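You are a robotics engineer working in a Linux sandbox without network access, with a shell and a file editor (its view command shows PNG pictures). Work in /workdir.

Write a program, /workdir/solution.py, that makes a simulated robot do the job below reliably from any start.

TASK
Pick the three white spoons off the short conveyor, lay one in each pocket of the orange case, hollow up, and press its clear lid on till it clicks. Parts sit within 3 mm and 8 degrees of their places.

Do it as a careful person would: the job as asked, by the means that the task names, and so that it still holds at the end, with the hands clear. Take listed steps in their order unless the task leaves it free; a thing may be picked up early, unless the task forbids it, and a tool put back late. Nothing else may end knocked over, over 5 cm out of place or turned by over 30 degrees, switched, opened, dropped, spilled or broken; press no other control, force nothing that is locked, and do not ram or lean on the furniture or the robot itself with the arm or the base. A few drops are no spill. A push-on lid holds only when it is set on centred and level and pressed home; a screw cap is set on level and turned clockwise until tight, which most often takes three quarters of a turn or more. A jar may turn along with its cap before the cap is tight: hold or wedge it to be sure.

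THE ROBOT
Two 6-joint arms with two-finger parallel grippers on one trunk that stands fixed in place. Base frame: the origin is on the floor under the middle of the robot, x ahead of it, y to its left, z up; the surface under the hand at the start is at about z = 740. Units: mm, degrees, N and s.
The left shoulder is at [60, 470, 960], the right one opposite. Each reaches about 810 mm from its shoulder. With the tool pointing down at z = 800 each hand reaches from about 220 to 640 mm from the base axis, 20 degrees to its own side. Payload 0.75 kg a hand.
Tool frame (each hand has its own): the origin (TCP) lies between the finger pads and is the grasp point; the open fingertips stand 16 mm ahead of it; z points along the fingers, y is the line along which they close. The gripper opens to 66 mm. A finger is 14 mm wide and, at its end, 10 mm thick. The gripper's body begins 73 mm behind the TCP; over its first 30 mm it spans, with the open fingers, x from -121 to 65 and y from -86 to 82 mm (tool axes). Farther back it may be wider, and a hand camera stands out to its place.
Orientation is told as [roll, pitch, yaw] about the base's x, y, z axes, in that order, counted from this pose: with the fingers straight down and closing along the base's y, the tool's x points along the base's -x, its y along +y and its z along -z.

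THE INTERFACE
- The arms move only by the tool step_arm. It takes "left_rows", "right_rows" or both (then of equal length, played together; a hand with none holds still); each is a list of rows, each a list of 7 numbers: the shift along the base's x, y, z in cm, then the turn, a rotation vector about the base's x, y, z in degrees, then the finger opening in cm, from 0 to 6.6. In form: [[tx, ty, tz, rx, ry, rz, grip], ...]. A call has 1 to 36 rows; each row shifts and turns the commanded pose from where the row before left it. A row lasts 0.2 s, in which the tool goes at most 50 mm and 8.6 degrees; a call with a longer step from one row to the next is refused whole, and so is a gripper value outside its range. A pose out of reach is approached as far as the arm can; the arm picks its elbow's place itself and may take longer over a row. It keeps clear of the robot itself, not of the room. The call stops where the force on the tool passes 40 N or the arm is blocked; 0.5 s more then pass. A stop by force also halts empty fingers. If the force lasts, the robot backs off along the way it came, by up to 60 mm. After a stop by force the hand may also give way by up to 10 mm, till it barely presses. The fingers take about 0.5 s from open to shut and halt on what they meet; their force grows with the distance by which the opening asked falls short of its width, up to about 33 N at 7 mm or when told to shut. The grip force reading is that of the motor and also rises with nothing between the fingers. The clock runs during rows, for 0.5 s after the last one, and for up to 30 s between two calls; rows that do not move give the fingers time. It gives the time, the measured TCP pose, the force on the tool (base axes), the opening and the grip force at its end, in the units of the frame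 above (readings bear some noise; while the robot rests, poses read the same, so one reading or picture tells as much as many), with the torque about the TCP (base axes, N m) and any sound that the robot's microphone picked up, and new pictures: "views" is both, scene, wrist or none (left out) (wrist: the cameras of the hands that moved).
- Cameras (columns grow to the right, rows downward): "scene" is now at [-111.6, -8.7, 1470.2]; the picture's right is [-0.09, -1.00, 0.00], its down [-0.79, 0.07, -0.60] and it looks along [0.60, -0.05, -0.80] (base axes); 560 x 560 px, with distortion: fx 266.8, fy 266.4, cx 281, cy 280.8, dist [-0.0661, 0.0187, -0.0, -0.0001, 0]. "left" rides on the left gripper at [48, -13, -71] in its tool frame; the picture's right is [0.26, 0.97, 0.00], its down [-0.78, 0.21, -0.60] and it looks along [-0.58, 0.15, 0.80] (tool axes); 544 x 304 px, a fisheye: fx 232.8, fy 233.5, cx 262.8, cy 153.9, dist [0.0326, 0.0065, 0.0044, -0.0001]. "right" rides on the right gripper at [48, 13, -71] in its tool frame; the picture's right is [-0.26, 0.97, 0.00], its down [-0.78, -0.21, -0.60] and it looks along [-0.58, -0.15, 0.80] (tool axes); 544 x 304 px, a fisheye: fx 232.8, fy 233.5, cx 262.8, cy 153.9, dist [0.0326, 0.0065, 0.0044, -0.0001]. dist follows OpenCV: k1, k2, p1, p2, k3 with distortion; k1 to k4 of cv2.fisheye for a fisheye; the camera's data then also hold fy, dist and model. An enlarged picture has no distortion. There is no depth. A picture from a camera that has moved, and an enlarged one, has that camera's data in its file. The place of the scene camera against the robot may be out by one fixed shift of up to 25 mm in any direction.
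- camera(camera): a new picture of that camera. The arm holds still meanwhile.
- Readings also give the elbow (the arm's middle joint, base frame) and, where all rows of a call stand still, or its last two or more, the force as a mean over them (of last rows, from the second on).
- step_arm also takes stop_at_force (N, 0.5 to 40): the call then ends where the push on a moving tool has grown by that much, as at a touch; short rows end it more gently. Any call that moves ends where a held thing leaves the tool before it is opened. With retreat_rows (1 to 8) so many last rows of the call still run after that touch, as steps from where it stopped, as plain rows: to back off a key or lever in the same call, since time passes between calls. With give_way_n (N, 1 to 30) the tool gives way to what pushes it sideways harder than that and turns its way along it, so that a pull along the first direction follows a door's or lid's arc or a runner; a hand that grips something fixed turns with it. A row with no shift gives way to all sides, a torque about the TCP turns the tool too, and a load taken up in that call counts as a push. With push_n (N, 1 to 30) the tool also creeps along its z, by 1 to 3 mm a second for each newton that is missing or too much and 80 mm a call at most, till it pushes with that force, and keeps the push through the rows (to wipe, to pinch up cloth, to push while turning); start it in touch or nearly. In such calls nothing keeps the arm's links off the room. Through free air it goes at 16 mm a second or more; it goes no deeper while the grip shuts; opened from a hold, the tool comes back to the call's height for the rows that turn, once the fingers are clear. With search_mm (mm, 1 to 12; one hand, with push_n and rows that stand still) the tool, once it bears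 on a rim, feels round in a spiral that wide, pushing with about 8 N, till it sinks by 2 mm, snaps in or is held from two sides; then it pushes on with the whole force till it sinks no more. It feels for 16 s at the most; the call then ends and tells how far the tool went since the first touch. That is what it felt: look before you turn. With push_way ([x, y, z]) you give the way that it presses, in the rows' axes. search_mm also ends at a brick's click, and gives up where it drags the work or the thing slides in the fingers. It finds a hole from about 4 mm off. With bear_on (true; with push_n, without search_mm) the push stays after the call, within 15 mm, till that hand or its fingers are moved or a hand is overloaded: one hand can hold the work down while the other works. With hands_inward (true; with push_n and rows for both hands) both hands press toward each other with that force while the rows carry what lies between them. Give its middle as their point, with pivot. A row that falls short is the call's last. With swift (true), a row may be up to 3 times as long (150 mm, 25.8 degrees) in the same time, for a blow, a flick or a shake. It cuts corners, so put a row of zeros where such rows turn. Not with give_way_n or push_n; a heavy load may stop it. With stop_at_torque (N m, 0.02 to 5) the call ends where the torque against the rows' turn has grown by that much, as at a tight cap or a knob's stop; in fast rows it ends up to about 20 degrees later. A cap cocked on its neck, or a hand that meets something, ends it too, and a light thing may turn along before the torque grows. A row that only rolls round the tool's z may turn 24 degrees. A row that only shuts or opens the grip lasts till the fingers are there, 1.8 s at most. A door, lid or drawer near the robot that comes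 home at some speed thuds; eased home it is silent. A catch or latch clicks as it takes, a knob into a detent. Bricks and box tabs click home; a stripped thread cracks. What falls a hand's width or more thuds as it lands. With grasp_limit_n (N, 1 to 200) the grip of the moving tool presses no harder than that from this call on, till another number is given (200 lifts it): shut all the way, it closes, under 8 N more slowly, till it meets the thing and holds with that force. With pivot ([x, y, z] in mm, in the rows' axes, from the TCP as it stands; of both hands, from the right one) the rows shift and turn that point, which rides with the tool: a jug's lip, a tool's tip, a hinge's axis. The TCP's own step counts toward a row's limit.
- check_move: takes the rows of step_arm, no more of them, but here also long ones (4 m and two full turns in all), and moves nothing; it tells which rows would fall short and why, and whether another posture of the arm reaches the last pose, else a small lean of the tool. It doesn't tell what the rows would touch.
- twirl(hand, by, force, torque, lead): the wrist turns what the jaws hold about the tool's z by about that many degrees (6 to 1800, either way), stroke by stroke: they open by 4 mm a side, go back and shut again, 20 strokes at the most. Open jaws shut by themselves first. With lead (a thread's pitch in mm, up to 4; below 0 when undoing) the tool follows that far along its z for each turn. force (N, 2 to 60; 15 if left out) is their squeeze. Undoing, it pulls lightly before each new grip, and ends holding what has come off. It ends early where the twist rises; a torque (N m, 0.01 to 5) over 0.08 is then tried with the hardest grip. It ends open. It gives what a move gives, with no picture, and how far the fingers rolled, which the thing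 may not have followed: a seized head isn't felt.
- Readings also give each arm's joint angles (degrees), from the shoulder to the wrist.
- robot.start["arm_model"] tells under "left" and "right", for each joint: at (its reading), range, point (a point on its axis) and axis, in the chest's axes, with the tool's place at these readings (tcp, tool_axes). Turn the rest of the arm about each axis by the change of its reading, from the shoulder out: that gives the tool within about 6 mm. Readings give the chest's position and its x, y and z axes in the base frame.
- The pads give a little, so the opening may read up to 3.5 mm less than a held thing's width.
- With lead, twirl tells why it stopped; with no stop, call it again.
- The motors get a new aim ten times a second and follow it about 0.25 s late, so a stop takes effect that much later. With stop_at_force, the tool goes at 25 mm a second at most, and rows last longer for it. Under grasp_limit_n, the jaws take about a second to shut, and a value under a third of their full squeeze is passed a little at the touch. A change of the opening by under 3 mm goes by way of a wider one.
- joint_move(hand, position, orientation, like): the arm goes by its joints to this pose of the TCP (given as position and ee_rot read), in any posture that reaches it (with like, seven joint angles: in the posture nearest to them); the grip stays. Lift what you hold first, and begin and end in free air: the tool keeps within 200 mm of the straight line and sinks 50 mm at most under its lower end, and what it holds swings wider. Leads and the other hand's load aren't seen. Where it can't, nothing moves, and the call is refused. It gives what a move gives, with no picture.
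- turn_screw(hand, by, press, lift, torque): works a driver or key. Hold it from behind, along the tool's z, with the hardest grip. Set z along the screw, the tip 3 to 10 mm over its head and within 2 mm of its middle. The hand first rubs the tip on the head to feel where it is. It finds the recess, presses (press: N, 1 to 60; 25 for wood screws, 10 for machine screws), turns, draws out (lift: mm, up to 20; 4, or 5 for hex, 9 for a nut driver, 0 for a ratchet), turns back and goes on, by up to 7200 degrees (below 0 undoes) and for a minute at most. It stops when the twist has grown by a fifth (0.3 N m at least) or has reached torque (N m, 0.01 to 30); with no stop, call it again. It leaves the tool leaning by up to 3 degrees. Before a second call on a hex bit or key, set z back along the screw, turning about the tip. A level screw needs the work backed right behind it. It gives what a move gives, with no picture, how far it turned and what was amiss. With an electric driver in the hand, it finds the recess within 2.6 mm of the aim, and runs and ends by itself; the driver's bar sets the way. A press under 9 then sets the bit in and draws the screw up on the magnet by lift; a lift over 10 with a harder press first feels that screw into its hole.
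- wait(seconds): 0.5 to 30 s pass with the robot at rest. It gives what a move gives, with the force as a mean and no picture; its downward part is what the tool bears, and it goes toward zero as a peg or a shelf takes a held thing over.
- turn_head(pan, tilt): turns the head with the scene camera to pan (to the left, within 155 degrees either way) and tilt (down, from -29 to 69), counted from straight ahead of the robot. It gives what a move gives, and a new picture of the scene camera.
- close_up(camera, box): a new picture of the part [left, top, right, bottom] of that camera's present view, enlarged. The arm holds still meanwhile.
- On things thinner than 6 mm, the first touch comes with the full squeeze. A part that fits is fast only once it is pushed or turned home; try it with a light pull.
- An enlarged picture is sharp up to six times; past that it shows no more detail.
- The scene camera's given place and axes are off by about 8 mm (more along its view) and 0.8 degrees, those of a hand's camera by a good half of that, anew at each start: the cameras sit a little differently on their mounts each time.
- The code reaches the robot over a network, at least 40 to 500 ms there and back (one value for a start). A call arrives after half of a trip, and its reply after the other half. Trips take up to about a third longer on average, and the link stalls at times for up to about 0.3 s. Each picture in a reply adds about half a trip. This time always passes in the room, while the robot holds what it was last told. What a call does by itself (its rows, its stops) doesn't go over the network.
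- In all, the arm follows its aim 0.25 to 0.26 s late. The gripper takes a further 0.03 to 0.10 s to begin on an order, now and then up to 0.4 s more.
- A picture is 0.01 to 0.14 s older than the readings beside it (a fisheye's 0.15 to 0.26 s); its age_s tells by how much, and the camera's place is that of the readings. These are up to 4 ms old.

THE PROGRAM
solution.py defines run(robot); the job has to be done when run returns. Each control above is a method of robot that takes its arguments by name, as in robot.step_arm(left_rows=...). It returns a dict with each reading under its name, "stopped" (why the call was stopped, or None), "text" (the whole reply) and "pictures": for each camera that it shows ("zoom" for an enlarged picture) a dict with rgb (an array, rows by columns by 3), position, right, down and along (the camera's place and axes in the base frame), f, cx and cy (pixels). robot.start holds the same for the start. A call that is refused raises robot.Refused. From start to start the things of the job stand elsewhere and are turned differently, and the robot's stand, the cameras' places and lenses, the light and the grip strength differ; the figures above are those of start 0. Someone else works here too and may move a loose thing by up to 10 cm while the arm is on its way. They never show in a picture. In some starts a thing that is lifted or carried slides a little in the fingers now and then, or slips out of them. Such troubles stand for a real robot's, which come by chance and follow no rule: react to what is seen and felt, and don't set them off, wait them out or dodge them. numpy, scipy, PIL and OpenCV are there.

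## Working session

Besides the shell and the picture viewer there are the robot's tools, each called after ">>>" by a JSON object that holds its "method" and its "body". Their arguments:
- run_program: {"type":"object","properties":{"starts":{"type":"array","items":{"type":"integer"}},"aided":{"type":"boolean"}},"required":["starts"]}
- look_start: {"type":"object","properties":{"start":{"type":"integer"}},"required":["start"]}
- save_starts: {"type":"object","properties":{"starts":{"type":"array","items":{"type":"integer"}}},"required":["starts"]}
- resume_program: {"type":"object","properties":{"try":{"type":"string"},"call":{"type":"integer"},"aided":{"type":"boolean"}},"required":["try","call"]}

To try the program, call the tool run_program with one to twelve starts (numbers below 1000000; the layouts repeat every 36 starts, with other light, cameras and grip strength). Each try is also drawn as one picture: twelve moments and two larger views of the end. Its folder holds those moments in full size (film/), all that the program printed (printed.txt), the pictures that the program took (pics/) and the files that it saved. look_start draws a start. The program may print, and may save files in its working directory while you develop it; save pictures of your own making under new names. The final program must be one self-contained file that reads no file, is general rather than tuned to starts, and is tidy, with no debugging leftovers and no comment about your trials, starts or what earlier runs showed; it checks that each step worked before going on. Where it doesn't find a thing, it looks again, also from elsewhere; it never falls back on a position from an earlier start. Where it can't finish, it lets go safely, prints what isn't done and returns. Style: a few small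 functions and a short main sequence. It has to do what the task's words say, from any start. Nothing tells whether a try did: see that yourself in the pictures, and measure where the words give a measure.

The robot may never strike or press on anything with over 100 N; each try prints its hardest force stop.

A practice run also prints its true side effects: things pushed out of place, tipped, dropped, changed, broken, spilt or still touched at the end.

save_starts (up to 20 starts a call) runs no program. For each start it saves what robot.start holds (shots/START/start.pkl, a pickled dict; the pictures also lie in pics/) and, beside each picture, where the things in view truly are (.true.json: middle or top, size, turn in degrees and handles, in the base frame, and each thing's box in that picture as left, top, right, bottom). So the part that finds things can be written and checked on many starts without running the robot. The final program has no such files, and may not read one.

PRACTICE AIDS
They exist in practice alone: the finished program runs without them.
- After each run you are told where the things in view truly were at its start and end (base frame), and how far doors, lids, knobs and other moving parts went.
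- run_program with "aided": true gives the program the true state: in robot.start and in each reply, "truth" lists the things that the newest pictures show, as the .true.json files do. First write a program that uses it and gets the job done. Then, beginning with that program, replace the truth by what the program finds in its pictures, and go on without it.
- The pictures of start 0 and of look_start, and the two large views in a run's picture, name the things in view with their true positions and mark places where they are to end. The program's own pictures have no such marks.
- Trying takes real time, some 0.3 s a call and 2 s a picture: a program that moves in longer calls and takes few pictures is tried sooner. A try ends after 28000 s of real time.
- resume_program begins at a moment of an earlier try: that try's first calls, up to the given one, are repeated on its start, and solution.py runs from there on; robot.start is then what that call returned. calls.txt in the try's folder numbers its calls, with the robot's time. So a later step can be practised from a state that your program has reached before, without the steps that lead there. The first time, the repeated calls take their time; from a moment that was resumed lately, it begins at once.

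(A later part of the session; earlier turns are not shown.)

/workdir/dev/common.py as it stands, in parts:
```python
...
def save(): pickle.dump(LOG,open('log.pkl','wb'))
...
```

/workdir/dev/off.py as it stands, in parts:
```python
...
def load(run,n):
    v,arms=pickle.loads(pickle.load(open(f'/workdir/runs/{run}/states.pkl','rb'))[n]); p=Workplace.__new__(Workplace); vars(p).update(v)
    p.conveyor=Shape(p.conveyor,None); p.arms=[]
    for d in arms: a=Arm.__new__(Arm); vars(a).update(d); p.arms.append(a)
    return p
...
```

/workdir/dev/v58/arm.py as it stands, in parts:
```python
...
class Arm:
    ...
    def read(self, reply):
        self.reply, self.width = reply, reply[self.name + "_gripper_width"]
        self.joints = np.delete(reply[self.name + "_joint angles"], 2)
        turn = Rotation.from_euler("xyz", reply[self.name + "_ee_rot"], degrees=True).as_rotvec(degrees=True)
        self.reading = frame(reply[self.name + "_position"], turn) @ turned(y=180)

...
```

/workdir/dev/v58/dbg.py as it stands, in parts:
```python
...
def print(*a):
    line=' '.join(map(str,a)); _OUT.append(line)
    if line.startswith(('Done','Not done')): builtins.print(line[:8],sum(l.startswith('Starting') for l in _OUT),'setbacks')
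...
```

>>> {"method": "run_program", "body": {"starts": [144,145,146,147,148,149,150,151,152,153], "aided": false}}

```text
start 144: the program ran to its end; ended at 780 s after 254 calls; force stops 0; side effects: none; picture: runs/058_start144/film.png
truly, at the start (base frame, mm): spoon case middle [417.0, 81.0, 750.0], turned 116.0 degrees; long spoon middle [556.0, 189.0, 814.0], turned -52.0 degrees; long spoon middle [550.0, -5.0, 814.0], turned 162.0 degrees; long spoon middle [525.0, -105.0, 814.0], turned -65.0 degrees; case lid middle [398.0, -163.0, 757.0], turned -105.0 degrees; long scorched spoon middle [555.0, 95.0, 814.0], turned 38.0 degrees; long scorched spoon middle [550.0, -200.0, 814.0], turned -160.0 degrees
truly, at the end (base frame, mm): spoon case middle [377.0, 110.0, 750.0], turned 108.0 degrees; long spoon middle [357.0, 167.0, 758.0], turned -166.0 degrees; long spoon middle [396.0, 54.0, 758.0], turned -163.0 degrees; long spoon middle [376.0, 110.0, 758.0], turned -162.0 degrees; case lid middle [377.0, 110.0, 771.0], turned -71.0 degrees; long scorched spoon middle [550.0, -200.0, 814.0], turned -160.0 degrees; door lever middle [722.0, 661.0, 1021.0], turned to -0.0 degrees (shut 0.0, open 40.0)
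truly, parts that move: door lever turns from 0 (shut) to 40 (open) degrees: -0 at the start, -0 to -0 on the way, -0 at the end
Starting the step again: something holds the fingers up
Starting the step again: the spoon has not gone down into its pocket
Starting the step again: the spoon has not gone down into its pocket
Done: the three white spoons are in the case and its lid has clicked on.

start 145: the program ran to its end; ended at 462 s after 157 calls; force stops 0; side effects: none; picture: runs/058_start145/film.png
truly, at the start (base frame, mm): spoon case middle [325.0, 54.0, 750.0], turned 75.0 degrees; long spoon middle [504.0, 137.0, 814.0], turned -62.0 degrees; long spoon middle [481.0, -85.0, 814.0], turned 162.0 degrees; long spoon middle [519.0, -179.0, 814.0], turned 132.0 degrees; case lid middle [341.0, -258.0, 757.0], turned 95.0 degrees; long scorched spoon middle [505.0, -5.0, 814.0], turned 38.0 degrees; long scorched spoon middle [500.0, -300.0, 814.0], turned -160.0 degrees
truly, at the end (base frame, mm): spoon case middle [322.0, 59.0, 750.0], turned 75.0 degrees; long spoon middle [337.0, 117.0, 758.0], turned 164.0 degrees; long spoon middle [305.0, 0.0, 758.0], turned 165.0 degrees; long spoon middle [322.0, 59.0, 758.0], turned 165.0 degrees; case lid middle [322.0, 59.0, 771.0], turned 75.0 degrees; long scorched spoon middle [500.0, -300.0, 814.0], turned -160.0 degrees; door lever middle [672.0, 561.0, 1021.0], turned to -0.0 degrees (shut 0.0, open 40.0)
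truly, parts that move: door lever turns from 0 (shut) to 40 (open) degrees: -0 at the start, -0 to -0 on the way, -0 at the end
Done: the three white spoons are in the case and its lid has clicked on.

start 146: the program ran to its end; ended at 726 s after 231 calls; force stops 0; side effects: none; picture: runs/058_start146/film.png
truly, at the start (base frame, mm): spoon case middle [395.0, 132.0, 750.0], turned -78.0 degrees; long spoon middle [505.0, 223.0, 814.0], turned 130.0 degrees; long spoon middle [536.0, -11.0, 814.0], turned -14.0 degrees; long spoon middle [542.0, -93.0, 814.0], turned -66.0 degrees; case lid middle [403.0, -108.0, 757.0], turned -90.0 degrees; long scorched spoon middle [555.0, 95.0, 814.0], turned 38.0 degrees
truly, at the end (base frame, mm): spoon case middle [341.0, 132.0, 750.0], turned -93.0 degrees; long spoon middle [347.0, 191.0, 758.0], turned -4.0 degrees; long spoon middle [342.0, 131.0, 758.0], turned -2.0 degrees; long spoon middle [338.0, 71.0, 758.0], turned -3.0 degrees; case lid middle [341.0, 132.0, 771.0], turned -94.0 degrees; long scorched spoon middle [550.0, -200.0, 814.0], turned -160.0 degrees; door lever middle [722.0, 661.0, 1021.0], turned to -0.0 degrees (shut 0.0, open 40.0)
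truly, parts that move: door lever turns from 0 (shut) to 40 (open) degrees: -0 at the start, -0 to -0 on the way, -0 at the end
Starting the step again: a thing is no longer where it was
Starting the step again: stopped in row 6 (left hand): the held thing left the tool; the commanded pose is now the measured one
Done: the three white spoons are in the case and its lid has clicked on.

start 147: the program ran to its end; ended at 561 s after 187 calls; force stops 0; side effects: none; picture: runs/058_start147/film.png
truly, at the start (base frame, mm): spoon case middle [386.0, 166.0, 750.0], turned -91.0 degrees; long spoon middle [532.0, 363.0, 814.0], turned -51.0 degrees; long spoon middle [544.0, 109.0, 814.0], turned -83.0 degrees; long spoon middle [554.0, 24.0, 814.0], turned 162.0 degrees; case lid middle [373.0, -141.0, 757.0], turned 90.0 degrees; long scorched spoon middle [550.0, -100.0, 814.0], turned -160.0 degrees; long scorched spoon middle [555.0, 195.0, 814.0], turned 38.0 degrees
truly, at the end (base frame, mm): spoon case middle [382.0, 170.0, 750.0], turned -92.0 degrees; long spoon middle [384.0, 229.0, 758.0], turned -2.0 degrees; long spoon middle [384.0, 170.0, 758.0], turned -1.0 degrees; long spoon middle [380.0, 111.0, 758.0], turned -2.0 degrees; case lid middle [382.0, 170.0, 771.0], turned 88.0 degrees; long scorched spoon middle [555.0, 195.0, 814.0], turned 38.0 degrees
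Done: the three white spoons are in the case and its lid has clicked on.

start 148: the program ran to its end; ended at 448 s after 181 calls; force stops 0; side effects: none; picture: runs/058_start148/film.png
truly, at the start (base frame, mm): spoon case middle [307.0, 74.0, 750.0], turned -95.0 degrees; long spoon middle [426.0, 172.0, 814.0], turned -106.0 degrees; long spoon middle [436.0, -61.0, 814.0], turned 93.0 degrees; long spoon middle [403.0, -168.0, 814.0], turned -11.0 degrees; case lid middle [303.0, -222.0, 757.0], turned -103.0 degrees; long scorched spoon middle [450.0, -250.0, 814.0], turned -160.0 degrees; long scorched spoon middle [455.0, 45.0, 814.0], turned 38.0 degrees
truly, at the end (base frame, mm): spoon case middle [302.0, 69.0, 750.0], turned -92.0 degrees; long spoon middle [307.0, 129.0, 758.0], turned -2.0 degrees; long spoon middle [307.0, 69.0, 759.0], turned -1.0 degrees; long spoon middle [304.0, 9.0, 758.0], turned -1.0 degrees; case lid middle [302.0, 69.0, 771.0], turned -92.0 degrees; door lever middle [622.0, 612.0, 1021.0], turned to -0.0 degrees (shut 0.0, open 40.0); long scorched spoon middle [450.0, -250.0, 814.0], turned -160.0 degrees
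truly, parts that move: door lever turns from 0 (shut) to 40 (open) degrees: -0 at the start, -0 to -0 on the way, -0 at the end
Done: the three white spoons are in the case and its lid has clicked on.

start 149: the program ran to its end; ended at 431 s after 166 calls; force stops 0; side effects: none; picture: runs/058_start149/film.png
truly, at the start (base frame, mm): spoon case middle [382.0, 71.0, 750.0], turned 103.0 degrees; long spoon middle [555.0, 189.0, 814.0], turned 131.0 degrees; long spoon middle [548.0, -35.0, 814.0], turned 175.0 degrees; long spoon middle [556.0, -141.0, 814.0], turned -78.0 degrees; case lid middle [368.0, -174.0, 757.0], turned -91.0 degrees; long scorched spoon middle [550.0, -250.0, 814.0], turned -160.0 degrees; long scorched spoon middle [555.0, 45.0, 814.0], turned 38.0 degrees
truly, at the end (base frame, mm): spoon case middle [375.0, 75.0, 750.0], turned 102.0 degrees; long spoon middle [362.0, 133.0, 758.0], turned -168.0 degrees; long spoon middle [376.0, 75.0, 758.0], turned -168.0 degrees; long spoon middle [387.0, 14.0, 758.0], turned -167.0 degrees; case lid middle [375.0, 75.0, 771.0], turned -78.0 degrees; long scorched spoon middle [550.0, -250.0, 814.0], turned -160.0 degrees; door lever middle [722.0, 611.0, 1021.0], turned to -0.0 degrees (shut 0.0, open 40.0)
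truly, parts that move: door lever turns from 0 (shut) to 40 (open) degrees: -0 at the start, -0 to -0 on the way, -0 at the end
Done: the three white spoons are in the case and its lid has clicked on.

start 150: the program ran to its end; ended at 559 s after 198 calls; force stops 0; side effects: none; picture: runs/058_start150/film.png
truly, at the start (base frame, mm): spoon case middle [344.0, 207.0, 750.0], turned 103.0 degrees; long spoon middle [479.0, 258.0, 814.0], turned -159.0 degrees; long spoon middle [485.0, 2.0, 814.0], turned 157.0 degrees; long spoon middle [506.0, -109.0, 814.0], turned -11.0 degrees; case lid middle [356.0, -82.0, 757.0], turned -103.0 degrees; long scorched spoon middle [500.0, -200.0, 814.0], turned -160.0 degrees; long scorched spoon middle [505.0, 95.0, 814.0], turned 38.0 degrees
truly, at the end (base frame, mm): spoon case middle [332.0, 209.0, 750.0], turned 103.0 degrees; long spoon middle [316.0, 267.0, 758.0], turned -167.0 degrees; long spoon middle [347.0, 150.0, 758.0], turned -167.0 degrees; long spoon middle [331.0, 208.0, 758.0], turned -167.0 degrees; case lid middle [332.0, 209.0, 771.0], turned -77.0 degrees; door lever middle [672.0, 661.0, 1021.0], turned to -0.0 degrees (shut 0.0, open 40.0); long scorched spoon middle [500.0, -200.0, 814.0], turned -160.0 degrees
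truly, parts that move: door lever turns from 0 (shut) to 40 (open) degrees: -0 at the start, -0 to -0 on the way, -0 at the end
Done: the three white spoons are in the case and its lid has clicked on.

start 151: the program ran to its end; ended at 473 s after 173 calls; force stops 0; side effects: none; picture: runs/058_start151/film.png
truly, at the start (base frame, mm): spoon case middle [385.0, -81.0, 750.0], turned 100.0 degrees; long spoon middle [500.0, 72.0, 814.0], turned -169.0 degrees; long spoon middle [505.0, -106.0, 814.0], turned -47.0 degrees; long spoon middle [500.0, -201.0, 814.0], turned -70.0 degrees; case lid middle [343.0, -327.0, 757.0], turned 75.0 degrees; long scorched spoon middle [505.0, -5.0, 814.0], turned 38.0 degrees; long scorched spoon middle [500.0, -300.0, 814.0], turned -160.0 degrees
truly, at the end (base frame, mm): spoon case middle [355.0, -80.0, 750.0], turned 90.0 degrees; long spoon middle [354.0, -20.0, 758.0], turned 180.0 degrees; long spoon middle [354.0, -81.0, 758.0], turned -179.0 degrees; long spoon middle [356.0, -141.0, 758.0], turned 180.0 degrees; case lid middle [355.0, -80.0, 771.0], turned 90.0 degrees; long scorched spoon middle [500.0, -300.0, 814.0], turned -160.0 degrees; door lever middle [672.0, 561.0, 1021.0], turned to -0.0 degrees (shut 0.0, open 40.0)
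truly, parts that move: door lever turns from 0 (shut) to 40 (open) degrees: -0 at the start, -0 to -0 on the way, -0 at the end
Done: the three white spoons are in the case and its lid has clicked on.

start 152: the program ran to its end; ended at 753 s after 251 calls; force stops 0; side effects: none; picture: runs/058_start152/film.png
truly, at the start (base frame, mm): spoon case middle [392.0, 93.0, 750.0], turned 82.0 degrees; long spoon middle [524.0, 260.0, 814.0], turned 132.0 degrees; long spoon middle [494.0, 42.0, 814.0], turned -117.0 degrees; long spoon middle [510.0, -61.0, 814.0], turned -73.0 degrees; case lid middle [349.0, -132.0, 757.0], turned 104.0 degrees; long scorched spoon middle [505.0, 145.0, 814.0], turned 38.0 degrees; long scorched spoon middle [500.0, -150.0, 814.0], turned -160.0 degrees
truly, at the end (base frame, mm): spoon case middle [347.0, 117.0, 750.0], turned 83.0 degrees; long spoon middle [355.0, 177.0, 758.0], turned 171.0 degrees; long spoon middle [346.0, 117.0, 758.0], turned 173.0 degrees; long spoon middle [340.0, 57.0, 758.0], turned 173.0 degrees; case lid middle [347.0, 117.0, 771.0], turned -97.0 degrees; door lever middle [672.0, 712.0, 1021.0], turned to -0.0 degrees (shut 0.0, open 40.0); long scorched spoon middle [500.0, -150.0, 814.0], turned -160.0 degrees; long scorched spoon middle [505.0, 145.0, 814.0], turned 38.0 degrees
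truly, parts that move: door lever turns from 0 (shut) to 40 (open) degrees: -0 at the start, -0 to -0 on the way, -0 at the end
Done: the three white spoons are in the case and its lid has clicked on.

start 153: the program ran to its end; ended at 580 s after 207 calls; force stops 0; side effects: none; picture: runs/058_start153/film.png
truly, at the start (base frame, mm): spoon case middle [352.0, 345.0, 750.0], turned -104.0 degrees; long spoon middle [469.0, 338.0, 814.0], turned -130.0 degrees; long spoon middle [502.0, 96.0, 814.0], turned 163.0 degrees; long spoon middle [484.0, -12.0, 814.0], turned 92.0 degrees; case lid middle [313.0, 2.0, 757.0], turned -90.0 degrees; long scorched spoon middle [500.0, -100.0, 814.0], turned -160.0 degrees; long scorched spoon middle [505.0, 195.0, 814.0], turned 38.0 degrees
truly, at the end (base frame, mm): spoon case middle [333.0, 353.0, 750.0], turned -99.0 degrees; long spoon middle [342.0, 413.0, 758.0], turned -9.0 degrees; long spoon middle [333.0, 354.0, 758.0], turned -9.0 degrees; long spoon middle [324.0, 294.0, 758.0], turned -9.0 degrees; case lid middle [333.0, 353.0, 771.0], turned -99.0 degrees; long scorched spoon middle [505.0, 195.0, 814.0], turned 38.0 degrees; door lever middle [672.0, 762.0, 1021.0], turned to -0.0 degrees (shut 0.0, open 40.0)
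truly, parts that move: door lever turns from 0 (shut) to 40 (open) degrees: -0 at the start, -0 to -0 on the way, -0 at the end
Starting the step again: the lid has slid in the fingers
Done: the three white spoons are in the case and its lid has clicked on.
```

```bash
cd /workdir; ls runs/058_start144 runs/058_start144/film; cat > dev/jj.py <<'EOF'
"""jj.py FILE: lines 'start cx cy cyaw  (sx sy sz syaw)x3  lx ly lz lyaw'"""
import sys,numpy as np
for l in open(sys.argv[1]):
    v=list(map(float,l.split())); n,c=int(v[0]),np.array(v[1:4]); a=np.radians(c[2]); R=np.array([[np.cos(a),np.sin(a)],[-np.sin(a),np.cos(a)]]); o=''; worst=0
    for k in range(3):
        s=v[4+4*k:8+4*k]; e=R@(s[:2]-c[:2]); e[0]-=60*round(e[0]/60); d=np.linalg.norm([*e,s[2]-758]); worst=max(worst,d); o+=f' [{e[0]:+.1f} {e[1]:+.1f} z{s[2]:.0f} {(s[3]-c[2]-90+180)%360-180:+.0f}°]'
    s=v[16:]; print(n,o,'lid',R@(s[:2]-c[:2]),s[2],(s[3]-c[2]+90)%180-90,f'worst {worst:.1f}')
EOF
cat > /tmp/r58.txt <<'EOF'
144 377 110 108 357 167 758 -166 396 54 758 -163 376 110 758 -162 377 110 771 -71
145 322 59 75 337 117 758 164 305 0 758 165 322 59 758 165 322 59 771 75
146 341 132 -93 347 191 758 -4 342 131 758 -2 338 71 758 -3 341 132 771 -94
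147 382 170 -92 384 229 758 -2 384 170 758 -1 380 111 758 -2 382 170 771 88
148 302 69 -92 307 129 758 -2 307 69 759 -1 304 9 758 -1 302 69 771 -92
149 375 75 102 362 133 758 -168 376 75 758 -168 387 14 758 -167 375 75 771 -78
150 332 209 103 316 267 758 -167 347 150 758 -167 331 208 758 -167 332 209 771 -77
151 355 -80 90 354 -20 758 180 354 -81 758 -179 356 -141 758 180 355 -80 771 90
152 347 117 83 355 177 758 171 346 117 758 173 340 57 758 173 347 117 771 -97
153 333 353 -99 342 413 758 -9 333 354 758 -9 324 294 758 -9 333 353 771 -99
EOF
python3 dev/jj.py /tmp/r58.txt
```

```text
runs/058_start144:
calls.txt
film
film.png
pics
printed.txt
solution.py

runs/058_start144/film:
00_0s.png
01_16s.png
02_48s.png
03_73s.png
04_102s.png
05_150s.png
06_213s.png
07_307s.png
08_400s.png
09_488s.png
10_669s.png
11_780s.png
144  [+0.4 +1.4 z758 -4°] [+0.9 -0.8 z758 -1°] [+0.3 +1.0 z758 +0°] lid [0. 0.] 771.0 1.0 worst 1.5
145  [-0.1 +0.5 z758 -1°] [-1.4 +1.2 z758 +0°] [+0.0 +0.0 z758 +0°] lid [0. 0.] 771.0 0.0 worst 1.8
146  [+0.8 +2.9 z758 -1°] [+0.9 +1.1 z758 +1°] [+1.1 +0.2 z758 +0°] lid [0. 0.] 771.0 -1.0 worst 3.0
147  [+1.0 -0.1 z758 +0°] [-0.1 +2.0 z758 +1°] [-1.0 +0.1 z758 +0°] lid [0. 0.] 771.0 0.0 worst 2.0
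148  [-0.1 +2.9 z758 +0°] [-0.2 +5.0 z759 +1°] [-0.1 +4.1 z758 +1°] lid [0. 0.] 771.0 0.0 worst 5.1
149  [-0.6 +0.7 z758 +0°] [-0.2 -1.0 z758 +0°] [-2.2 +0.9 z758 +1°] lid [0. 0.] 771.0 0.0 worst 2.4
150  [+0.1 +2.5 z758 +0°] [-0.9 -1.3 z758 +0°] [-0.7 +1.2 z758 +0°] lid [0. 0.] 771.0 0.0 worst 2.5
151  [+0.0 +1.0 z758 +0°] [-1.0 +1.0 z758 +1°] [-1.0 -1.0 z758 +0°] lid [0. 0.] 771.0 0.0 worst 1.4
152  [+0.5 -0.6 z758 -2°] [-0.1 +1.0 z758 +0°] [-0.4 -0.4 z758 +0°] lid [0. 0.] 771.0 0.0 worst 1.0
153  [-0.7 -0.5 z758 +0°] [-1.0 -0.2 z758 +0°] [-0.3 +0.3 z758 +0°] lid [0. 0.] 771.0 0.0 worst 1.0
```

View /workdir/runs/058_start148/film.png

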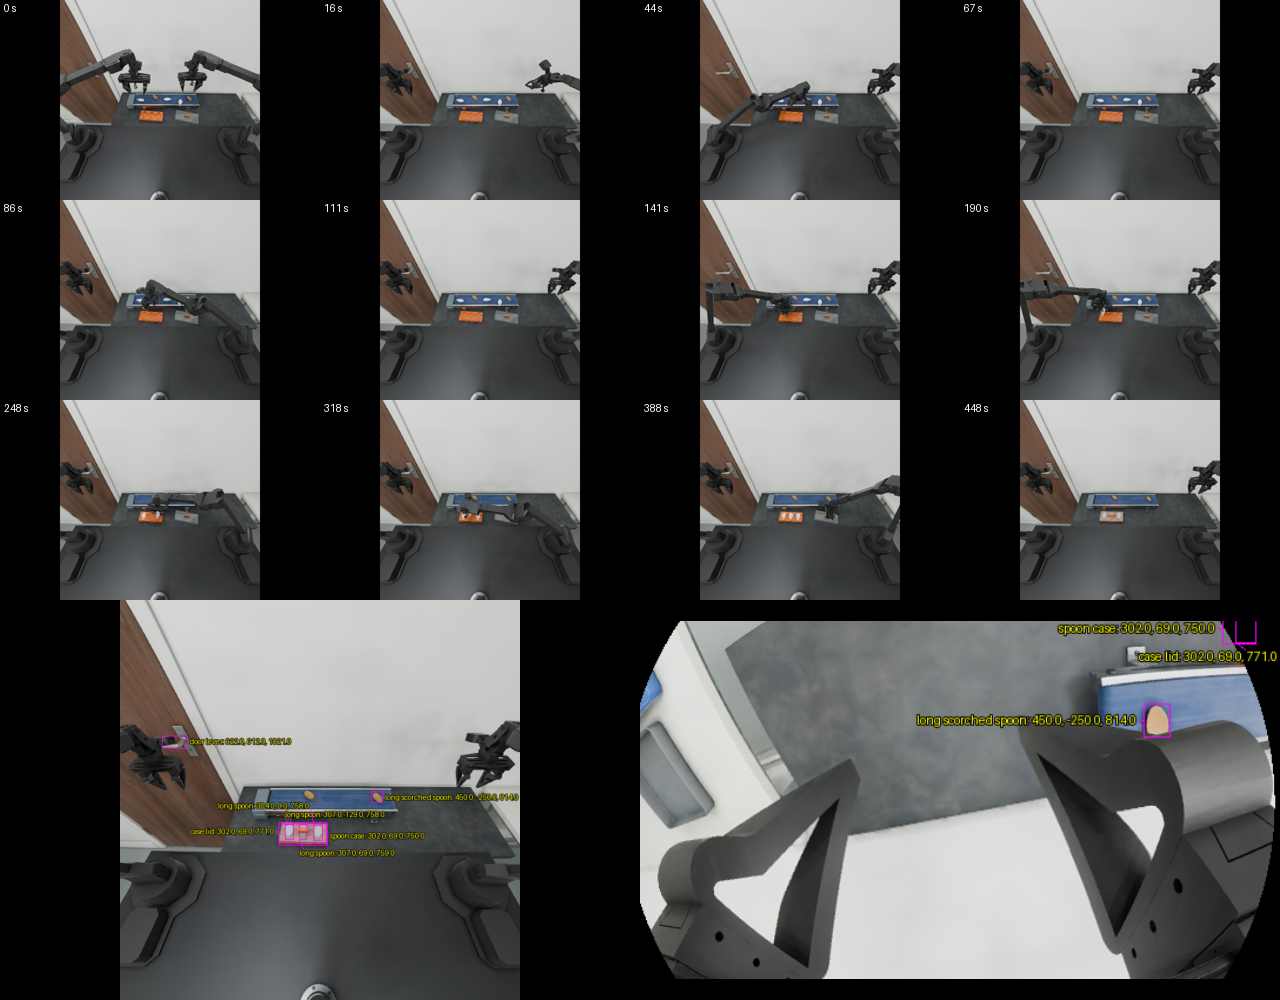

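```bash
cd /workdir && tail -32 runs/058_start148/calls.txt | cut -c1-220; ls runs/058_start148/pics | tail -24; cat > dev/s4.py <<'EOF'
import pickle,sys,glob,numpy as np,re
np.set_printoptions(suppress=True,precision=1,linewidth=220)
def rel(tr):
    c=[t for t in tr if t['name']=='spoon case']
    if not c: return None
    c=c[0]; a=np.radians(c['yaw']); R=np.array([[np.cos(a),np.sin(a)],[-np.sin(a),np.cos(a)]]); o={}
    for t in tr:
        if t['name']=='long spoon':
            e=R@np.subtract(t['centre'],c['centre'])[:2]; k=round(e[0]/60); o[k]=e-(60*k,0)
    return c,R,o
for pre in sys.argv[1:]:
  for d in sorted(glob.glob(f'/workdir/runs/{pre}*/dbg.txt')):
    T=open(d).read()
    if 'Done: ' not in T: continue
    L=pickle.load(open(d.replace('dbg.txt','log.pkl'),'rb'))
    h=re.findall(r'hooked (\d+) (\[.*?\]) (\[.*?\])',T); n=int(h[-1][0]); last=[int(x) for x in re.findall(r'(\d+) held case lid',T) if int(x)<n][-1]
    a=rel(L[last][2].get('truth',[])); b=next(rel(r['truth']) for k,kw,r in L[::-1] if r.get('truth'))
    if a and b: print(d.split('/')[-2],len(h),h[-1][1],'case moved',a[1]@np.subtract(b[0]['centre'],a[0]['centre'])[:2],'before',*[a[2].get(k) for k in(-1,0,1)],'shift',*[b[2][k]-a[2][k] for k in(-1,0,1) if k in a[2] and k in b[2]])
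EOF
python3 dev/s4.py 056 044 041 037 031 028
```

```text
150 401.9 s step_arm
151 402.1 s close_up
152 404.7 s step_arm
153 404.8 s close_up
154 407.0 s step_arm
155 408.0 s step_arm
156 409.1 s step_arm
157 410.9 s step_arm
158 412.8 s step_arm
159 414.7 s step_arm
160 417.3 s step_arm
161 418.6 s step_arm
162 418.7 s close_up
163 421.3 s step_arm
164 421.4 s close_up
165 423.8 s step_arm
166 424.8 s step_arm
167 425.9 s step_arm
168 426.9 s step_arm
169 428.0 s step_arm
170 429.1 s step_arm
171 430.9 s step_arm
172 432.8 s step_arm
173 434.8 s step_arm
174 435.9 s step_arm
175 437.1 s step_arm
176 438.4 s step_arm
177 439.9 s step_arm
178 441.9 s step_arm
179 447.6 s step_arm
180 447.7 s close_up
181 447.9 s close_up
155_zoom.json
155_zoom.png
156_zoom.json
156_zoom.png
157_zoom.json
157_zoom.png
160_zoom.json
160_zoom.png
163_zoom.json
163_zoom.png
165_zoom.json
165_zoom.png
179_zoom.json
179_zoom.png
181_zoom.json
181_zoom.png
191_zoom.json
191_zoom.png
193_zoom.json
193_zoom.png
210_zoom.json
210_zoom.png
211_zoom.json
211_zoom.png
056_start104 1 [1. 1.] case moved [-4.3 -3.9] before [ 2.4 -0.2] [-1.2 -0.7] [-3.7 -0.5] shift [0. 0.] [0. 0.] [0.3 1. ]
056_start50 1 [1. 1.] case moved [-5.2 -4.9] before [-0.2  1.6] [-1.   0.2] [0.6 0.4] shift [ 1.  -0.2] [ 1.  -0.2] [0. 0.]
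056_start61 1 [-1. -1.] case moved [5.8 4.3] before [-1.1 -0.2] [0.9 1.1] [-1.   2.1] shift [-1.  -0.1] [-0.9 -1.1] [ 0.1 -1. ]
056_start65 1 [1. 1.] case moved [-5.6 -5.1] before [-0.1 -0.6] [-0.9 -0.3] [0.1 0.6] shift [0.6 1.3] [0.9 0.3] [0.6 1.3]
056_start72 1 [-1. -1.] case moved [7.5 6.6] before [-1.2  0.7] [1.2 0.8] [0.4 0.4] shift [0. 0.] [-1.   0.2] [-1.   0.2]
056_start79 1 [-1. -1.] case moved [6. 9.] before [-2.  5.] [0. 0.] [1. 2.] shift [-0.1 -2.1] [-1. -0.] [-2. -1.]
056_start81 1 [1. 1.] case moved [-5.5 -3.8] before [0.2 1.7] [0. 0.] [ 0.8 -1.6] shift [ 0.1 -1. ] [0. 0.] [-1.1  0.9]
056_start86 1 [1. 1.] case moved [-4.  -4.2] before [-0.4  0.6] [-1.   0.2] [0.6 0.4] shift [0. 0.] [0.2 1. ] [0.2 1. ]
056_start88 1 [1. 1.] case moved [-3.9 -6.1] before [-0. -0.] [1. 1.] [0. 0.] shift [-0.  1.] [-0.  1.] [-0.  1.]
044_start100 1 [1. 1.] case moved [ -5.7 -12.8] before [-0.4  0.7] [0.3 0.9] [-0.2  0.6] shift [-0.3 -0.9] [-1.3 -0.6] [-0.9  0.3]
044_start101 1 [1. 1.] case moved [-5.  -3.8] before [-0.4  0.4] [ 0.3 -0.9] [-0.5 -0.7] shift [-0.3  0.9] [0. 0.] [0. 0.]
044_start102 1 [-1. -1.] case moved [4.5 3.4] before [0.5 0.3] [1.1 0.9] [0.7 0.6] shift [-1.   0.1] [-1.   0.1] [-1.   0.1]
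044_start103 1 [-1. -1.] case moved [3.1 3.9] before [-0.2  0.4] [0. 0.] [-0.8 -0.7] shift [0. 0.] [-0.3  1. ] [-0.3  1. ]
044_start105 1 [1. 1.] case moved [-5.7 -4.5] before [-1.  -0.1] [-0.3 -1. ] [-0.9  0.8] shift [ 1.  -0.3] [1.3 0.6] [0.3 1. ]
044_start106 1 [1. 1.] case moved [-4.9 -5.1] before [-0. -0.] [1. 1.] [1.  0.1] shift [-0.  1.] [0. 0.] [1. 0.]
044_start107 1 [-1. -1.] case moved [4.7 4.8] before [0.5 0.7] [-0.3  0.9] [-0.2  1.5] shift [0. 0.] [0. 0.] [0. 0.]
044_start99 1 [1. 1.] case moved [-4.1 -2.9] before [-0.   0.1] [-1.  0.] [-1.  -0.1] shift [ 1. -0.] [ 1. -0.] [ 1. -0.]
041_start50 1 [1. 1.] case moved [-4.3 -5.2] before [ 1.3 -0.8] [0.2 1. ] [-0.3  0.6] shift [0.2 1. ] [0. 0.] [0. 0.]
041_start57 1 [1. 1.] case moved [-5.1 -5.9] before [-1.   0.1] [0. 1.] [0. 1.] shift [0. 1.] [0. 0.] [0. 0.]
041_start79 1 [-1. -1.] case moved [2.9 5.1] before [-1.  -0.1] [-0.  1.] [0. 0.] shift [1. 0.] [1. 0.] [0. 0.]
041_start84 1 [-1. -1.] case moved [4.3 3.3] before [-0.4  0.4] [-1.  -0.3] [-0.5 -0.6] shift [-1.  -1.3] [-0.7 -1.3] [ 0.6 -0.9]
041_start88 1 [1. 1.] case moved [-3.7 -6.7] before [-0.6 -0.4] [0.2 1.4] [-1.9  3.5] shift [0.2 1.4] [-0.6  0.8] [ 0.6 -0.8]
041_start89 1 [1. 1.] case moved [-5.1 -5.9] before [-0.  0.] [1. 1.] [0. 1.] shift [0. 1.] [ 1.  -0.1] [ 1.  -1.1]
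041_start90 1 [1. 1.] case moved [-5.7 -4.2] before [0.5 1.3] [0.2 1. ] [-0.3 -0.3] shift [-1.   0.2] [0. 0.] [-1.   0.2]
041_start91 1 [1. 1.] case moved [-4.2 -5.2] before [-0.2  0.5] [0. 0.] [-0.6  0.7] shift [0. 0.] [1.2 0.8] [0. 0.]
037_start51 1 [1. 1.] case moved [-3.1 -5.9] before [0. 1.] [0. 2.] [ 0. -0.] shift [0. 1.] [0. 0.] [0. 1.]
037_start55 1 [1. 1.] case moved [-5.9 -3.9] before [0.  1.5] [1.2 0.8] [1.6 1.2] shift [ 0.8 -1.2] [0. 0.] [0. 0.]
037_start57 1 [1. 1.] case moved [ -4.6 -10.2] before [ 1.  -0.1] [0. 0.] [-1.   1.1] shift [-0.  2.] [-0.  1.] [-0.  1.]
037_start61 1 [-1. -1.] case moved [5.7 5.3] before [0.8 1.9] [-0.1  1. ] [0.  1.1] shift [ 0.1 -1. ] [ 0.1 -1. ] [ 1.1 -0.9]
037_start72 1 [-1. -1.] case moved [4.3 4. ] before [0.1 1.6] [1.2 0.7] [0.7 1.3] shift [-0.3 -1. ] [0. 0.] [-0.3 -1. ]
037_start81 1 [1. 1.] case moved [-5.4 -4.8] before [0.3 0.7] [-1.  -0.1] [-0.3 -0.7] shift [ 0.1 -1. ] [1.  0.1] [0.9 1.1]
031_start65 1 [1. 1.] case moved [-5.6 -5.1] before [0.5 0.7] [0.9 0.3] [0.1 0.6] shift [0. 0.] [0. 0.] [0.6 1.3]
031_start77 1 [-1. -1.] case moved [2.1 4.6] before [-0.4  0.6] [0. 0.] [-0.6 -0.4] shift [0. 0.] [0. 0.] [0. 0.]
031_start78 1 [-1. -1.] case moved [5.8 4.1] before [0.2 0.4] [-1.   0.2] [1.2 1.4] shift [-1.2 -0.8] [0. 0.] [-1.2 -0.8]
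031_start80 1 [-1. -1.] case moved [7.2 6.8] before [-0.1 -0.9] [-1.  0.] [-2.9  1. ] shift [0. 0.] [0. 0.] [0. 0.]
031_start82 1 [-1. -1.] case moved [5.6 4.4] before [0.7 1.2] [0.1 1. ] [-0.5  0.8] shift [-0.1 -1. ] [-0.1 -1. ] [-0.1 -1. ]
031_start83 1 [1. 1.] case moved [-5.7 -6.4] before [0.7 0.2] [1.1 0.9] [-0.7 -0.2] shift [0. 0.] [0.1 1. ] [0.1 1. ]
031_start85 1 [1. 1.] case moved [-4.6 -6.1] before [0.3 0.4] [0.2 1. ] [0.9 0.3] shift [0.5 0.9] [0.2 1. ] [-0.   1.1]
031_start86 1 [1. 1.] case moved [-5.  -4.1] before [1.  1.3] [-0.8  1.2] [-0.8 -0.3] shift [0. 0.] [0. 0.] [0.2 1. ]
031_start87 1 [1. 1.] case moved [-5.1 -5.9] before [-1.   2.1] [-1.  0.] [ 0. -0.] shift [ 1. -0.] [ 1. -1.] [0. 0.]Traceback (most recent call last):
  File "/workdir/dev/s4.py", line 15, in <module>
    L=pickle.load(open(d.replace('dbg.txt','log.pkl'),'rb'))
                  ~~~~^^^^^^^^^^^^^^^^^^^^^^^^^^^^^^^^^^^^^
FileNotFoundError: [Errno 2] No such file or directory: '/workdir/runs/028_start37/log.pkl'
```

```bash
cd /workdir && cat > dev/s5.py <<'EOF'
exec(open('/workdir/dev/s4.py').read().split('for pre in')[0])
rows=[]
for pre in sys.argv[1:]:
  for d in sorted(glob.glob(f'/workdir/runs/{pre}*/log.pkl')):
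    T=open(d.replace('log.pkl','dbg.txt')).read()
    if 'Done: ' not in T: continue
    L=pickle.load(open(d,'rb'))
    h=re.findall(r'hooked (\d+) \[(.*?)\]',T); n=int(h[-1][0]); s=np.array(h[-1][1].split(),float); p=int(re.findall(r'pressed (\d+)',T)[-1])
    ns=[n-4,n-3,n-2,n-1,n,p-1,p,p+1,p+2,len(L)-1]; R=[rel(L[k][2].get('truth',[])) for k in ns]
    if not all(R): continue
    a=R[0]; row=[]
    for b in R:
        sh=[b[2][k]-a[2][k] for k in(-1,0,1) if k in a[2] and k in b[2]]
        row.append([*(a[1]@np.subtract(b[0]['centre'],a[0]['centre'])[:2]*s),*(np.mean(sh,0)*s if sh else (np.nan,)*2)])
    rows.append(row); print(d.split('/')[-2],p-n,np.array(row)[:,1],np.array(row)[:,3])
np.set_printoptions(precision=2); print(np.nanmean(rows,0).T)
EOF
python3 dev/s5.py 056 044 041 037 031; python3 - <<'EOF'
from PIL import Image
ims=[Image.open(f'/workdir/runs/058_start148/pics/{n}_zoom.png').convert('RGB').resize((640,640)) for n in (165,191,193)]
m=Image.new('RGB',(1920,640)); [m.paste(i,(640*k,0)) for k,i in enumerate(ims)]; m.save('/workdir/pics/m.png')
EOF
```

```text
056_start104 2 [ 0.   0.  -1.  -3.8 -6.  -6.7 -7.  -7.  -7.  -7. ] [0.  0.  0.1 0.1 0.5 0.5 0.8 0.8 0.5 0.5]
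056_start50 3 [ 0.   0.   0.  -2.7 -4.2 -4.9 -4.9 -4.9 -4.9 -4.9] [ 0.   0.  -0.3 -0.1 -0.1  0.5 -0.1 -0.1 -0.1 -0.1]
056_start61 2 [-0.  -0.  -1.  -3.1 -4.3 -4.3 -4.3 -4.3 -4.3 -4.3] [-0.  -0.   0.7  1.4  1.   1.1  0.7  0.7  0.7  0.7]
056_start65 2 [ 0.   0.  -0.3 -1.9 -3.5 -5.1 -5.1 -5.1 -5.1 -5.1] [0.  0.  0.3 0.6 0.7 1.  1.  1.  1.  1. ]
056_start72 2 [-0.  -0.  -0.  -5.6 -6.6 -6.6 -6.6 -6.6 -6.6 -6.6] [-0.  -0.  -0.  -0.1  0.3  0.3 -0.1 -0.1 -0.1 -0.1]
056_start79 2 [-0. -0. -0. -7. -8. -8. -9. -9. -9. -9.] [-0.  -0.   0.   0.7  0.7  0.7  1.7  1.   1.   1. ]
056_start81 2 [ 0.   0.  -1.1 -2.5 -3.8 -3.8 -3.8 -3.8 -3.8 -3.8] [ 0.  -0.3  0.6  0.6  0.3 -0.  -0.  -0.  -0.  -0. ]
056_start86 2 [ 0.   0.  -1.7 -1.7 -3.2 -4.2 -4.2 -4.2 -4.2 -4.2] [0.  0.  0.6 0.6 0.5 0.6 0.6 0.6 0.6 0.6]
056_start88 2 [ 0.   0.   0.  -0.1 -2.1 -2.1 -2.1 -2.1 -6.1 -6.1] [ 0.   0.  -0.   0.3  1.   0.3  0.3  0.   1.   1. ]
044_start100 3 [  0.    0.    0.3  -0.6  -4.   -6.2 -12.8 -12.8 -12.8 -12.8] [ 0.   0.  -0.6 -0.6 -0.5  0.5  0.1 -0.4 -0.4 -0.4]
044_start101 2 [ 0.   0.   0.  -2.2 -3.8 -3.8 -3.8 -3.8 -3.8 -3.8] [0.  0.  0.  0.2 0.5 0.4 0.3 0.3 0.3 0.3]
044_start102 2 [-0.  -0.   0.1  0.1 -1.4 -1.4 -1.3 -1.3 -3.4 -3.4] [-0.  -0.  -0.1 -0.8 -0.  -0.  -0.5 -0.8 -0.1 -0.1]
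044_start103 2 [-0.  -0.  -0.  -1.2 -3.7 -3.9 -3.9 -3.9 -3.9 -3.9] [-0.  -0.  -0.6  0.  -0.2 -0.6 -0.6 -0.6 -0.6 -0.6]
044_start105 2 [ 0.   0.   0.  -0.6 -2.9 -4.5 -4.5 -4.5 -4.5 -4.5] [ 0.   0.   0.  -0.2  0.   0.6  0.5  0.4  0.4  0.4]
044_start106 2 [ 0.   0.  -1.  -4.1 -4.1 -4.1 -5.1 -5.1 -5.1 -5.1] [0.  0.  0.  0.3 0.  0.  0.3 0.3 0.3 0.3]
044_start107 2 [-0.  -0.  -0.  -3.2 -4.5 -4.8 -4.8 -4.8 -4.8 -4.8] [-0.  -0.  -0.   0.3  0.7  0.4 -0.  -0.  -0.  -0. ]
044_start99 2 [ 0.   0.   0.  -1.9 -2.9 -2.9 -2.9 -2.9 -2.9 -2.9] [ 0.   0.  -0.   0.3  1.   0.3  0.3 -0.  -0.  -0. ]
041_start50 2 [ 0.   0.   0.  -1.7 -3.7 -5.4 -5.2 -5.2 -5.2 -5.2] [0.  0.  0.  0.  0.4 0.6 0.3 0.3 0.3 0.3]
041_start57 2 [ 0.   0.   0.  -2.9 -4.9 -4.9 -4.9 -4.9 -5.9 -5.9] [ 0.   0.   0.  -0.   0.   0.  -0.7 -0.7  0.3  0.3]
041_start79 3 [-0.  -0.  -0.  -2.1 -1.1 -2.1 -4.1 -5.1 -5.1 -5.1] [-0.  -0.  -0.3 -0.  -1.  -0.3 -1.  -0.  -0.  -0. ]
041_start84 2 [-0.  -0.  -0.  -2.5 -3.3 -3.3 -3.3 -3.3 -3.3 -3.3] [-0.  -0.  -0.   1.5  1.3  1.2  1.2  1.2  1.2  1.2]
041_start88 2 [ 0.   0.   0.  -1.4 -3.3 -3.3 -6.7 -6.7 -6.7 -6.7] [ 0.   0.   0.   0.5 -0.4 -0.4  0.5  0.5  0.5  0.5]
041_start89 3 [ 0.   0.   0.  -1.  -5.9 -5.9 -5.9 -5.9 -5.9 -5.9] [ 0.   0.   0.  -0.   0.7 -0.  -0.  -0.  -0.  -0. ]
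041_start90 2 [ 0.   0.   0.  -3.3 -3.  -3.  -3.  -3.  -4.2 -4.2] [ 0.   0.   0.  -0.3  0.   0.   0.   0.   0.1  0.1]
041_start91 4 [ 0.   0.   0.2  0.4 -2.9 -4.1 -5.2 -5.2 -5.2 -5.2] [ 0.   0.   0.  -0.1 -0.1  0.6  0.3  0.3  0.3  0.3]
037_start51 2 [ 0.   0.   0.  -0.9 -2.9 -2.9 -5.9 -5.9 -5.9 -5.9] [ 0.   0.  -0.3 -0.3 -0.3 -0.3  0.7  0.7  0.7  0.7]
037_start55 2 [ 0.   0.   0.  -3.7 -3.9 -3.9 -4.1 -3.9 -3.9 -3.9] [ 0.   0.   0.  -0.3  0.   0.   0.1 -0.4 -0.4 -0.4]
037_start57 2 [  0.    0.    0.   -2.   -4.2  -4.2 -10.2 -10.2 -10.2 -10.2] [0.  0.  0.  0.7 1.  1.  1.3 1.3 1.3 1.3]
037_start61 2 [-0.  -0.  -1.1 -1.2 -3.3 -4.3 -5.3 -5.3 -5.3 -5.3] [-0.  -0.  -0.  -0.  -0.   0.4  1.   1.   1.   1. ]
037_start72 2 [-0.  -0.   0.3 -1.4 -2.1 -3.  -4.  -4.  -4.  -4. ] [-0.  -0.  -0.   0.2 -0.  -0.   0.6  0.6  0.6  0.6]
037_start81 2 [ 0.   0.  -0.1 -3.5 -3.7 -4.8 -4.8 -4.8 -4.8 -4.8] [ 0.   0.  -0.2  0.8  0.1  0.5  0.1  0.1  0.1  0.1]
031_start65 2 [ 0.   0.   0.  -1.9 -3.5 -4.8 -5.1 -5.1 -5.1 -5.1] [0.  0.  0.  0.4 0.1 0.7 0.1 0.4 0.4 0.4]
031_start77 2 [-0.  -0.  -0.7 -0.5 -0.3 -1.3 -1.3 -1.3 -4.6 -4.6] [-0.   0.   0.5 -0.6 -0.5  0.5  0.5  0.5 -0.  -0. ]
031_start78 2 [-0.  -0.  -1.  -1.4 -4.1 -4.1 -4.1 -4.1 -4.1 -4.1] [-0.  -0.   0.7  0.2  0.5  0.5  0.5  0.5  0.5  0.5]
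031_start80 2 [-0.  -0.  -1.   0.  -0.9 -0.9 -6.8 -6.8 -6.8 -6.8] [-0.  -0.   0.4 -0.3  0.3  0.   0.  -0.  -0.  -0. ]
031_start82 3 [-0.  -0.  -0.  -2.9 -2.5 -3.5 -4.4 -4.4 -4.4 -4.4] [-0.  -0.  -0.   0.3  0.3  0.7  1.   1.   1.   1. ]
031_start83 2 [ 0.   0.   0.  -4.4 -5.4 -5.3 -5.3 -5.3 -6.4 -6.4] [0.  0.  0.  1.1 1.1 0.7 0.7 0.7 0.7 0.7]
031_start85 2 [ 0.   0.   0.  -1.  -4.4 -6.1 -6.1 -6.1 -6.1 -6.1] [0.  0.  0.1 0.5 1.5 1.3 1.3 1.  1.  1. ]
031_start86 2 [ 0.   0.  -1.  -2.5 -3.3 -4.3 -4.1 -4.1 -4.1 -4.1] [0.  0.  0.3 1.  0.3 1.  0.7 0.3 0.3 0.3]
031_start87 2 [ 0.   0.   0.   0.  -2.9 -3.9 -5.9 -5.9 -5.9 -5.9] [ 0.   0.  -1.  -1.  -0.3 -0.  -0.  -0.3 -0.3 -0.3]
[[ 0.    0.   -0.35 -2.54 -4.47 -4.84 -4.99 -5.06 -4.92 -4.92]
 [ 0.    0.   -0.25 -2.1  -3.6  -4.16 -5.04 -5.06 -5.38 -5.38]
 [ 0.    0.    0.04  0.18  0.12  0.2   0.18  0.23  0.21  0.21]
 [ 0.   -0.01  0.02  0.2   0.28  0.38  0.36  0.3   0.35  0.35]]
```

View /workdir/pics/m.png

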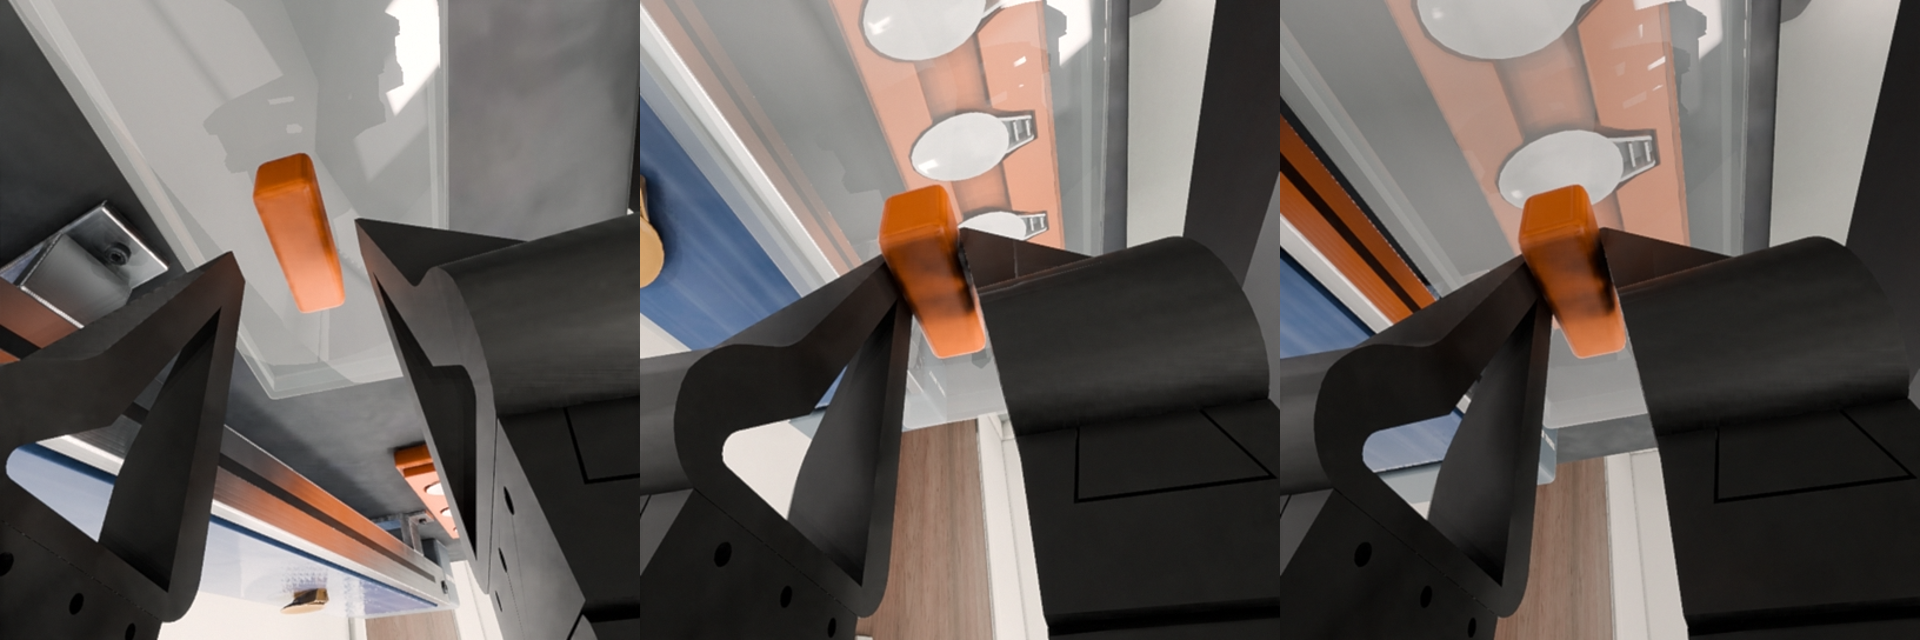

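```bash
cd /workdir && cat > solution.py <<'EOF'
def run(robot):
    s = robot.start
    print({k: s[k] for k in s if k.startswith('right_') and 'joint' not in k or k == 'heard'})
    for t in s.get('truth', []):
        print(t['name'], t['centre'], t['yaw'], t['tilt'], end='; ')
EOF
```

```text
(no output)
```

>>> {"method": "resume_program", "body": {"try": "058_start148", "call": 173, "aided": true}}

```text
start 148: the program crashed; ended at 432 s after 0 calls; force stops 0; side effects: sample case lid is still touched; picture: runs/059_start148/film.png
truly, at the start (base frame, mm): spoon case middle [307.0, 74.0, 750.0], turned -95.0 degrees; long spoon middle [426.0, 172.0, 814.0], turned -106.0 degrees; long spoon middle [436.0, -61.0, 814.0], turned 93.0 degrees; long spoon middle [403.0, -168.0, 814.0], turned -11.0 degrees; case lid middle [303.0, -222.0, 757.0], turned -103.0 degrees; long scorched spoon middle [450.0, -250.0, 814.0], turned -160.0 degrees; long scorched spoon middle [455.0, 45.0, 814.0], turned 38.0 degrees
truly, at the end (base frame, mm): spoon case middle [296.0, 71.0, 750.0], turned -92.0 degrees; long spoon middle [297.0, 132.0, 758.0], turned -2.0 degrees; long spoon middle [296.0, 73.0, 758.0], turned -2.0 degrees; long spoon middle [293.0, 12.0, 758.0], turned -3.0 degrees; case lid middle [296.0, 71.0, 772.0], turned -92.0 degrees; long scorched spoon middle [455.0, 45.0, 814.0], turned 38.0 degrees; door lever middle [622.0, 612.0, 1021.0], turned to -0.0 degrees (shut 0.0, open 40.0); long scorched spoon middle [450.0, -250.0, 814.0], turned -160.0 degrees
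truly, parts that move: door lever turns from 0 (shut) to 40 (open) degrees: -0 at the start, -0 to -0 on the way, -0 at the end
{'right_position': [293.5, 73.5, 785.7], 'right_ee_rot': [-2.0, -9.1, 86.6], 'right_ft_force': [-2.9, -5.2, 5.5], 'right_wrist_torque': [-0.18, 0.06, -0.02], 'right_gripper_width': 15.5, 'right_gripper_force': 24.2, 'right_elbow': [172.3, -217.8, 1089.3]}
spoon case [296.0, 71.0, 750.0] -92.0 0; long spoon [297.0, 132.0, 758.0] -2.0 0; long spoon [296.0, 73.0, 758.0] -2.0 0; long spoon [293.0, 12.0, 758.0] -3.0 0; case lid [296.0, 71.0, 772.0] -92.0 0; long scorched spoon [455.0, 45.0, 814.0] 38.0 0; Traceback (most recent call last):
  File "<frozen runpy>", line 203, in _run_module_as_main
  File "<frozen runpy>", line 88, in _run_code
  File "solution.py", line 5, in run
    print(t['name'], t['centre'], t['yaw'], t['tilt'], end='; ')
                                  ~^^^^^^^
KeyError: 'yaw'
```

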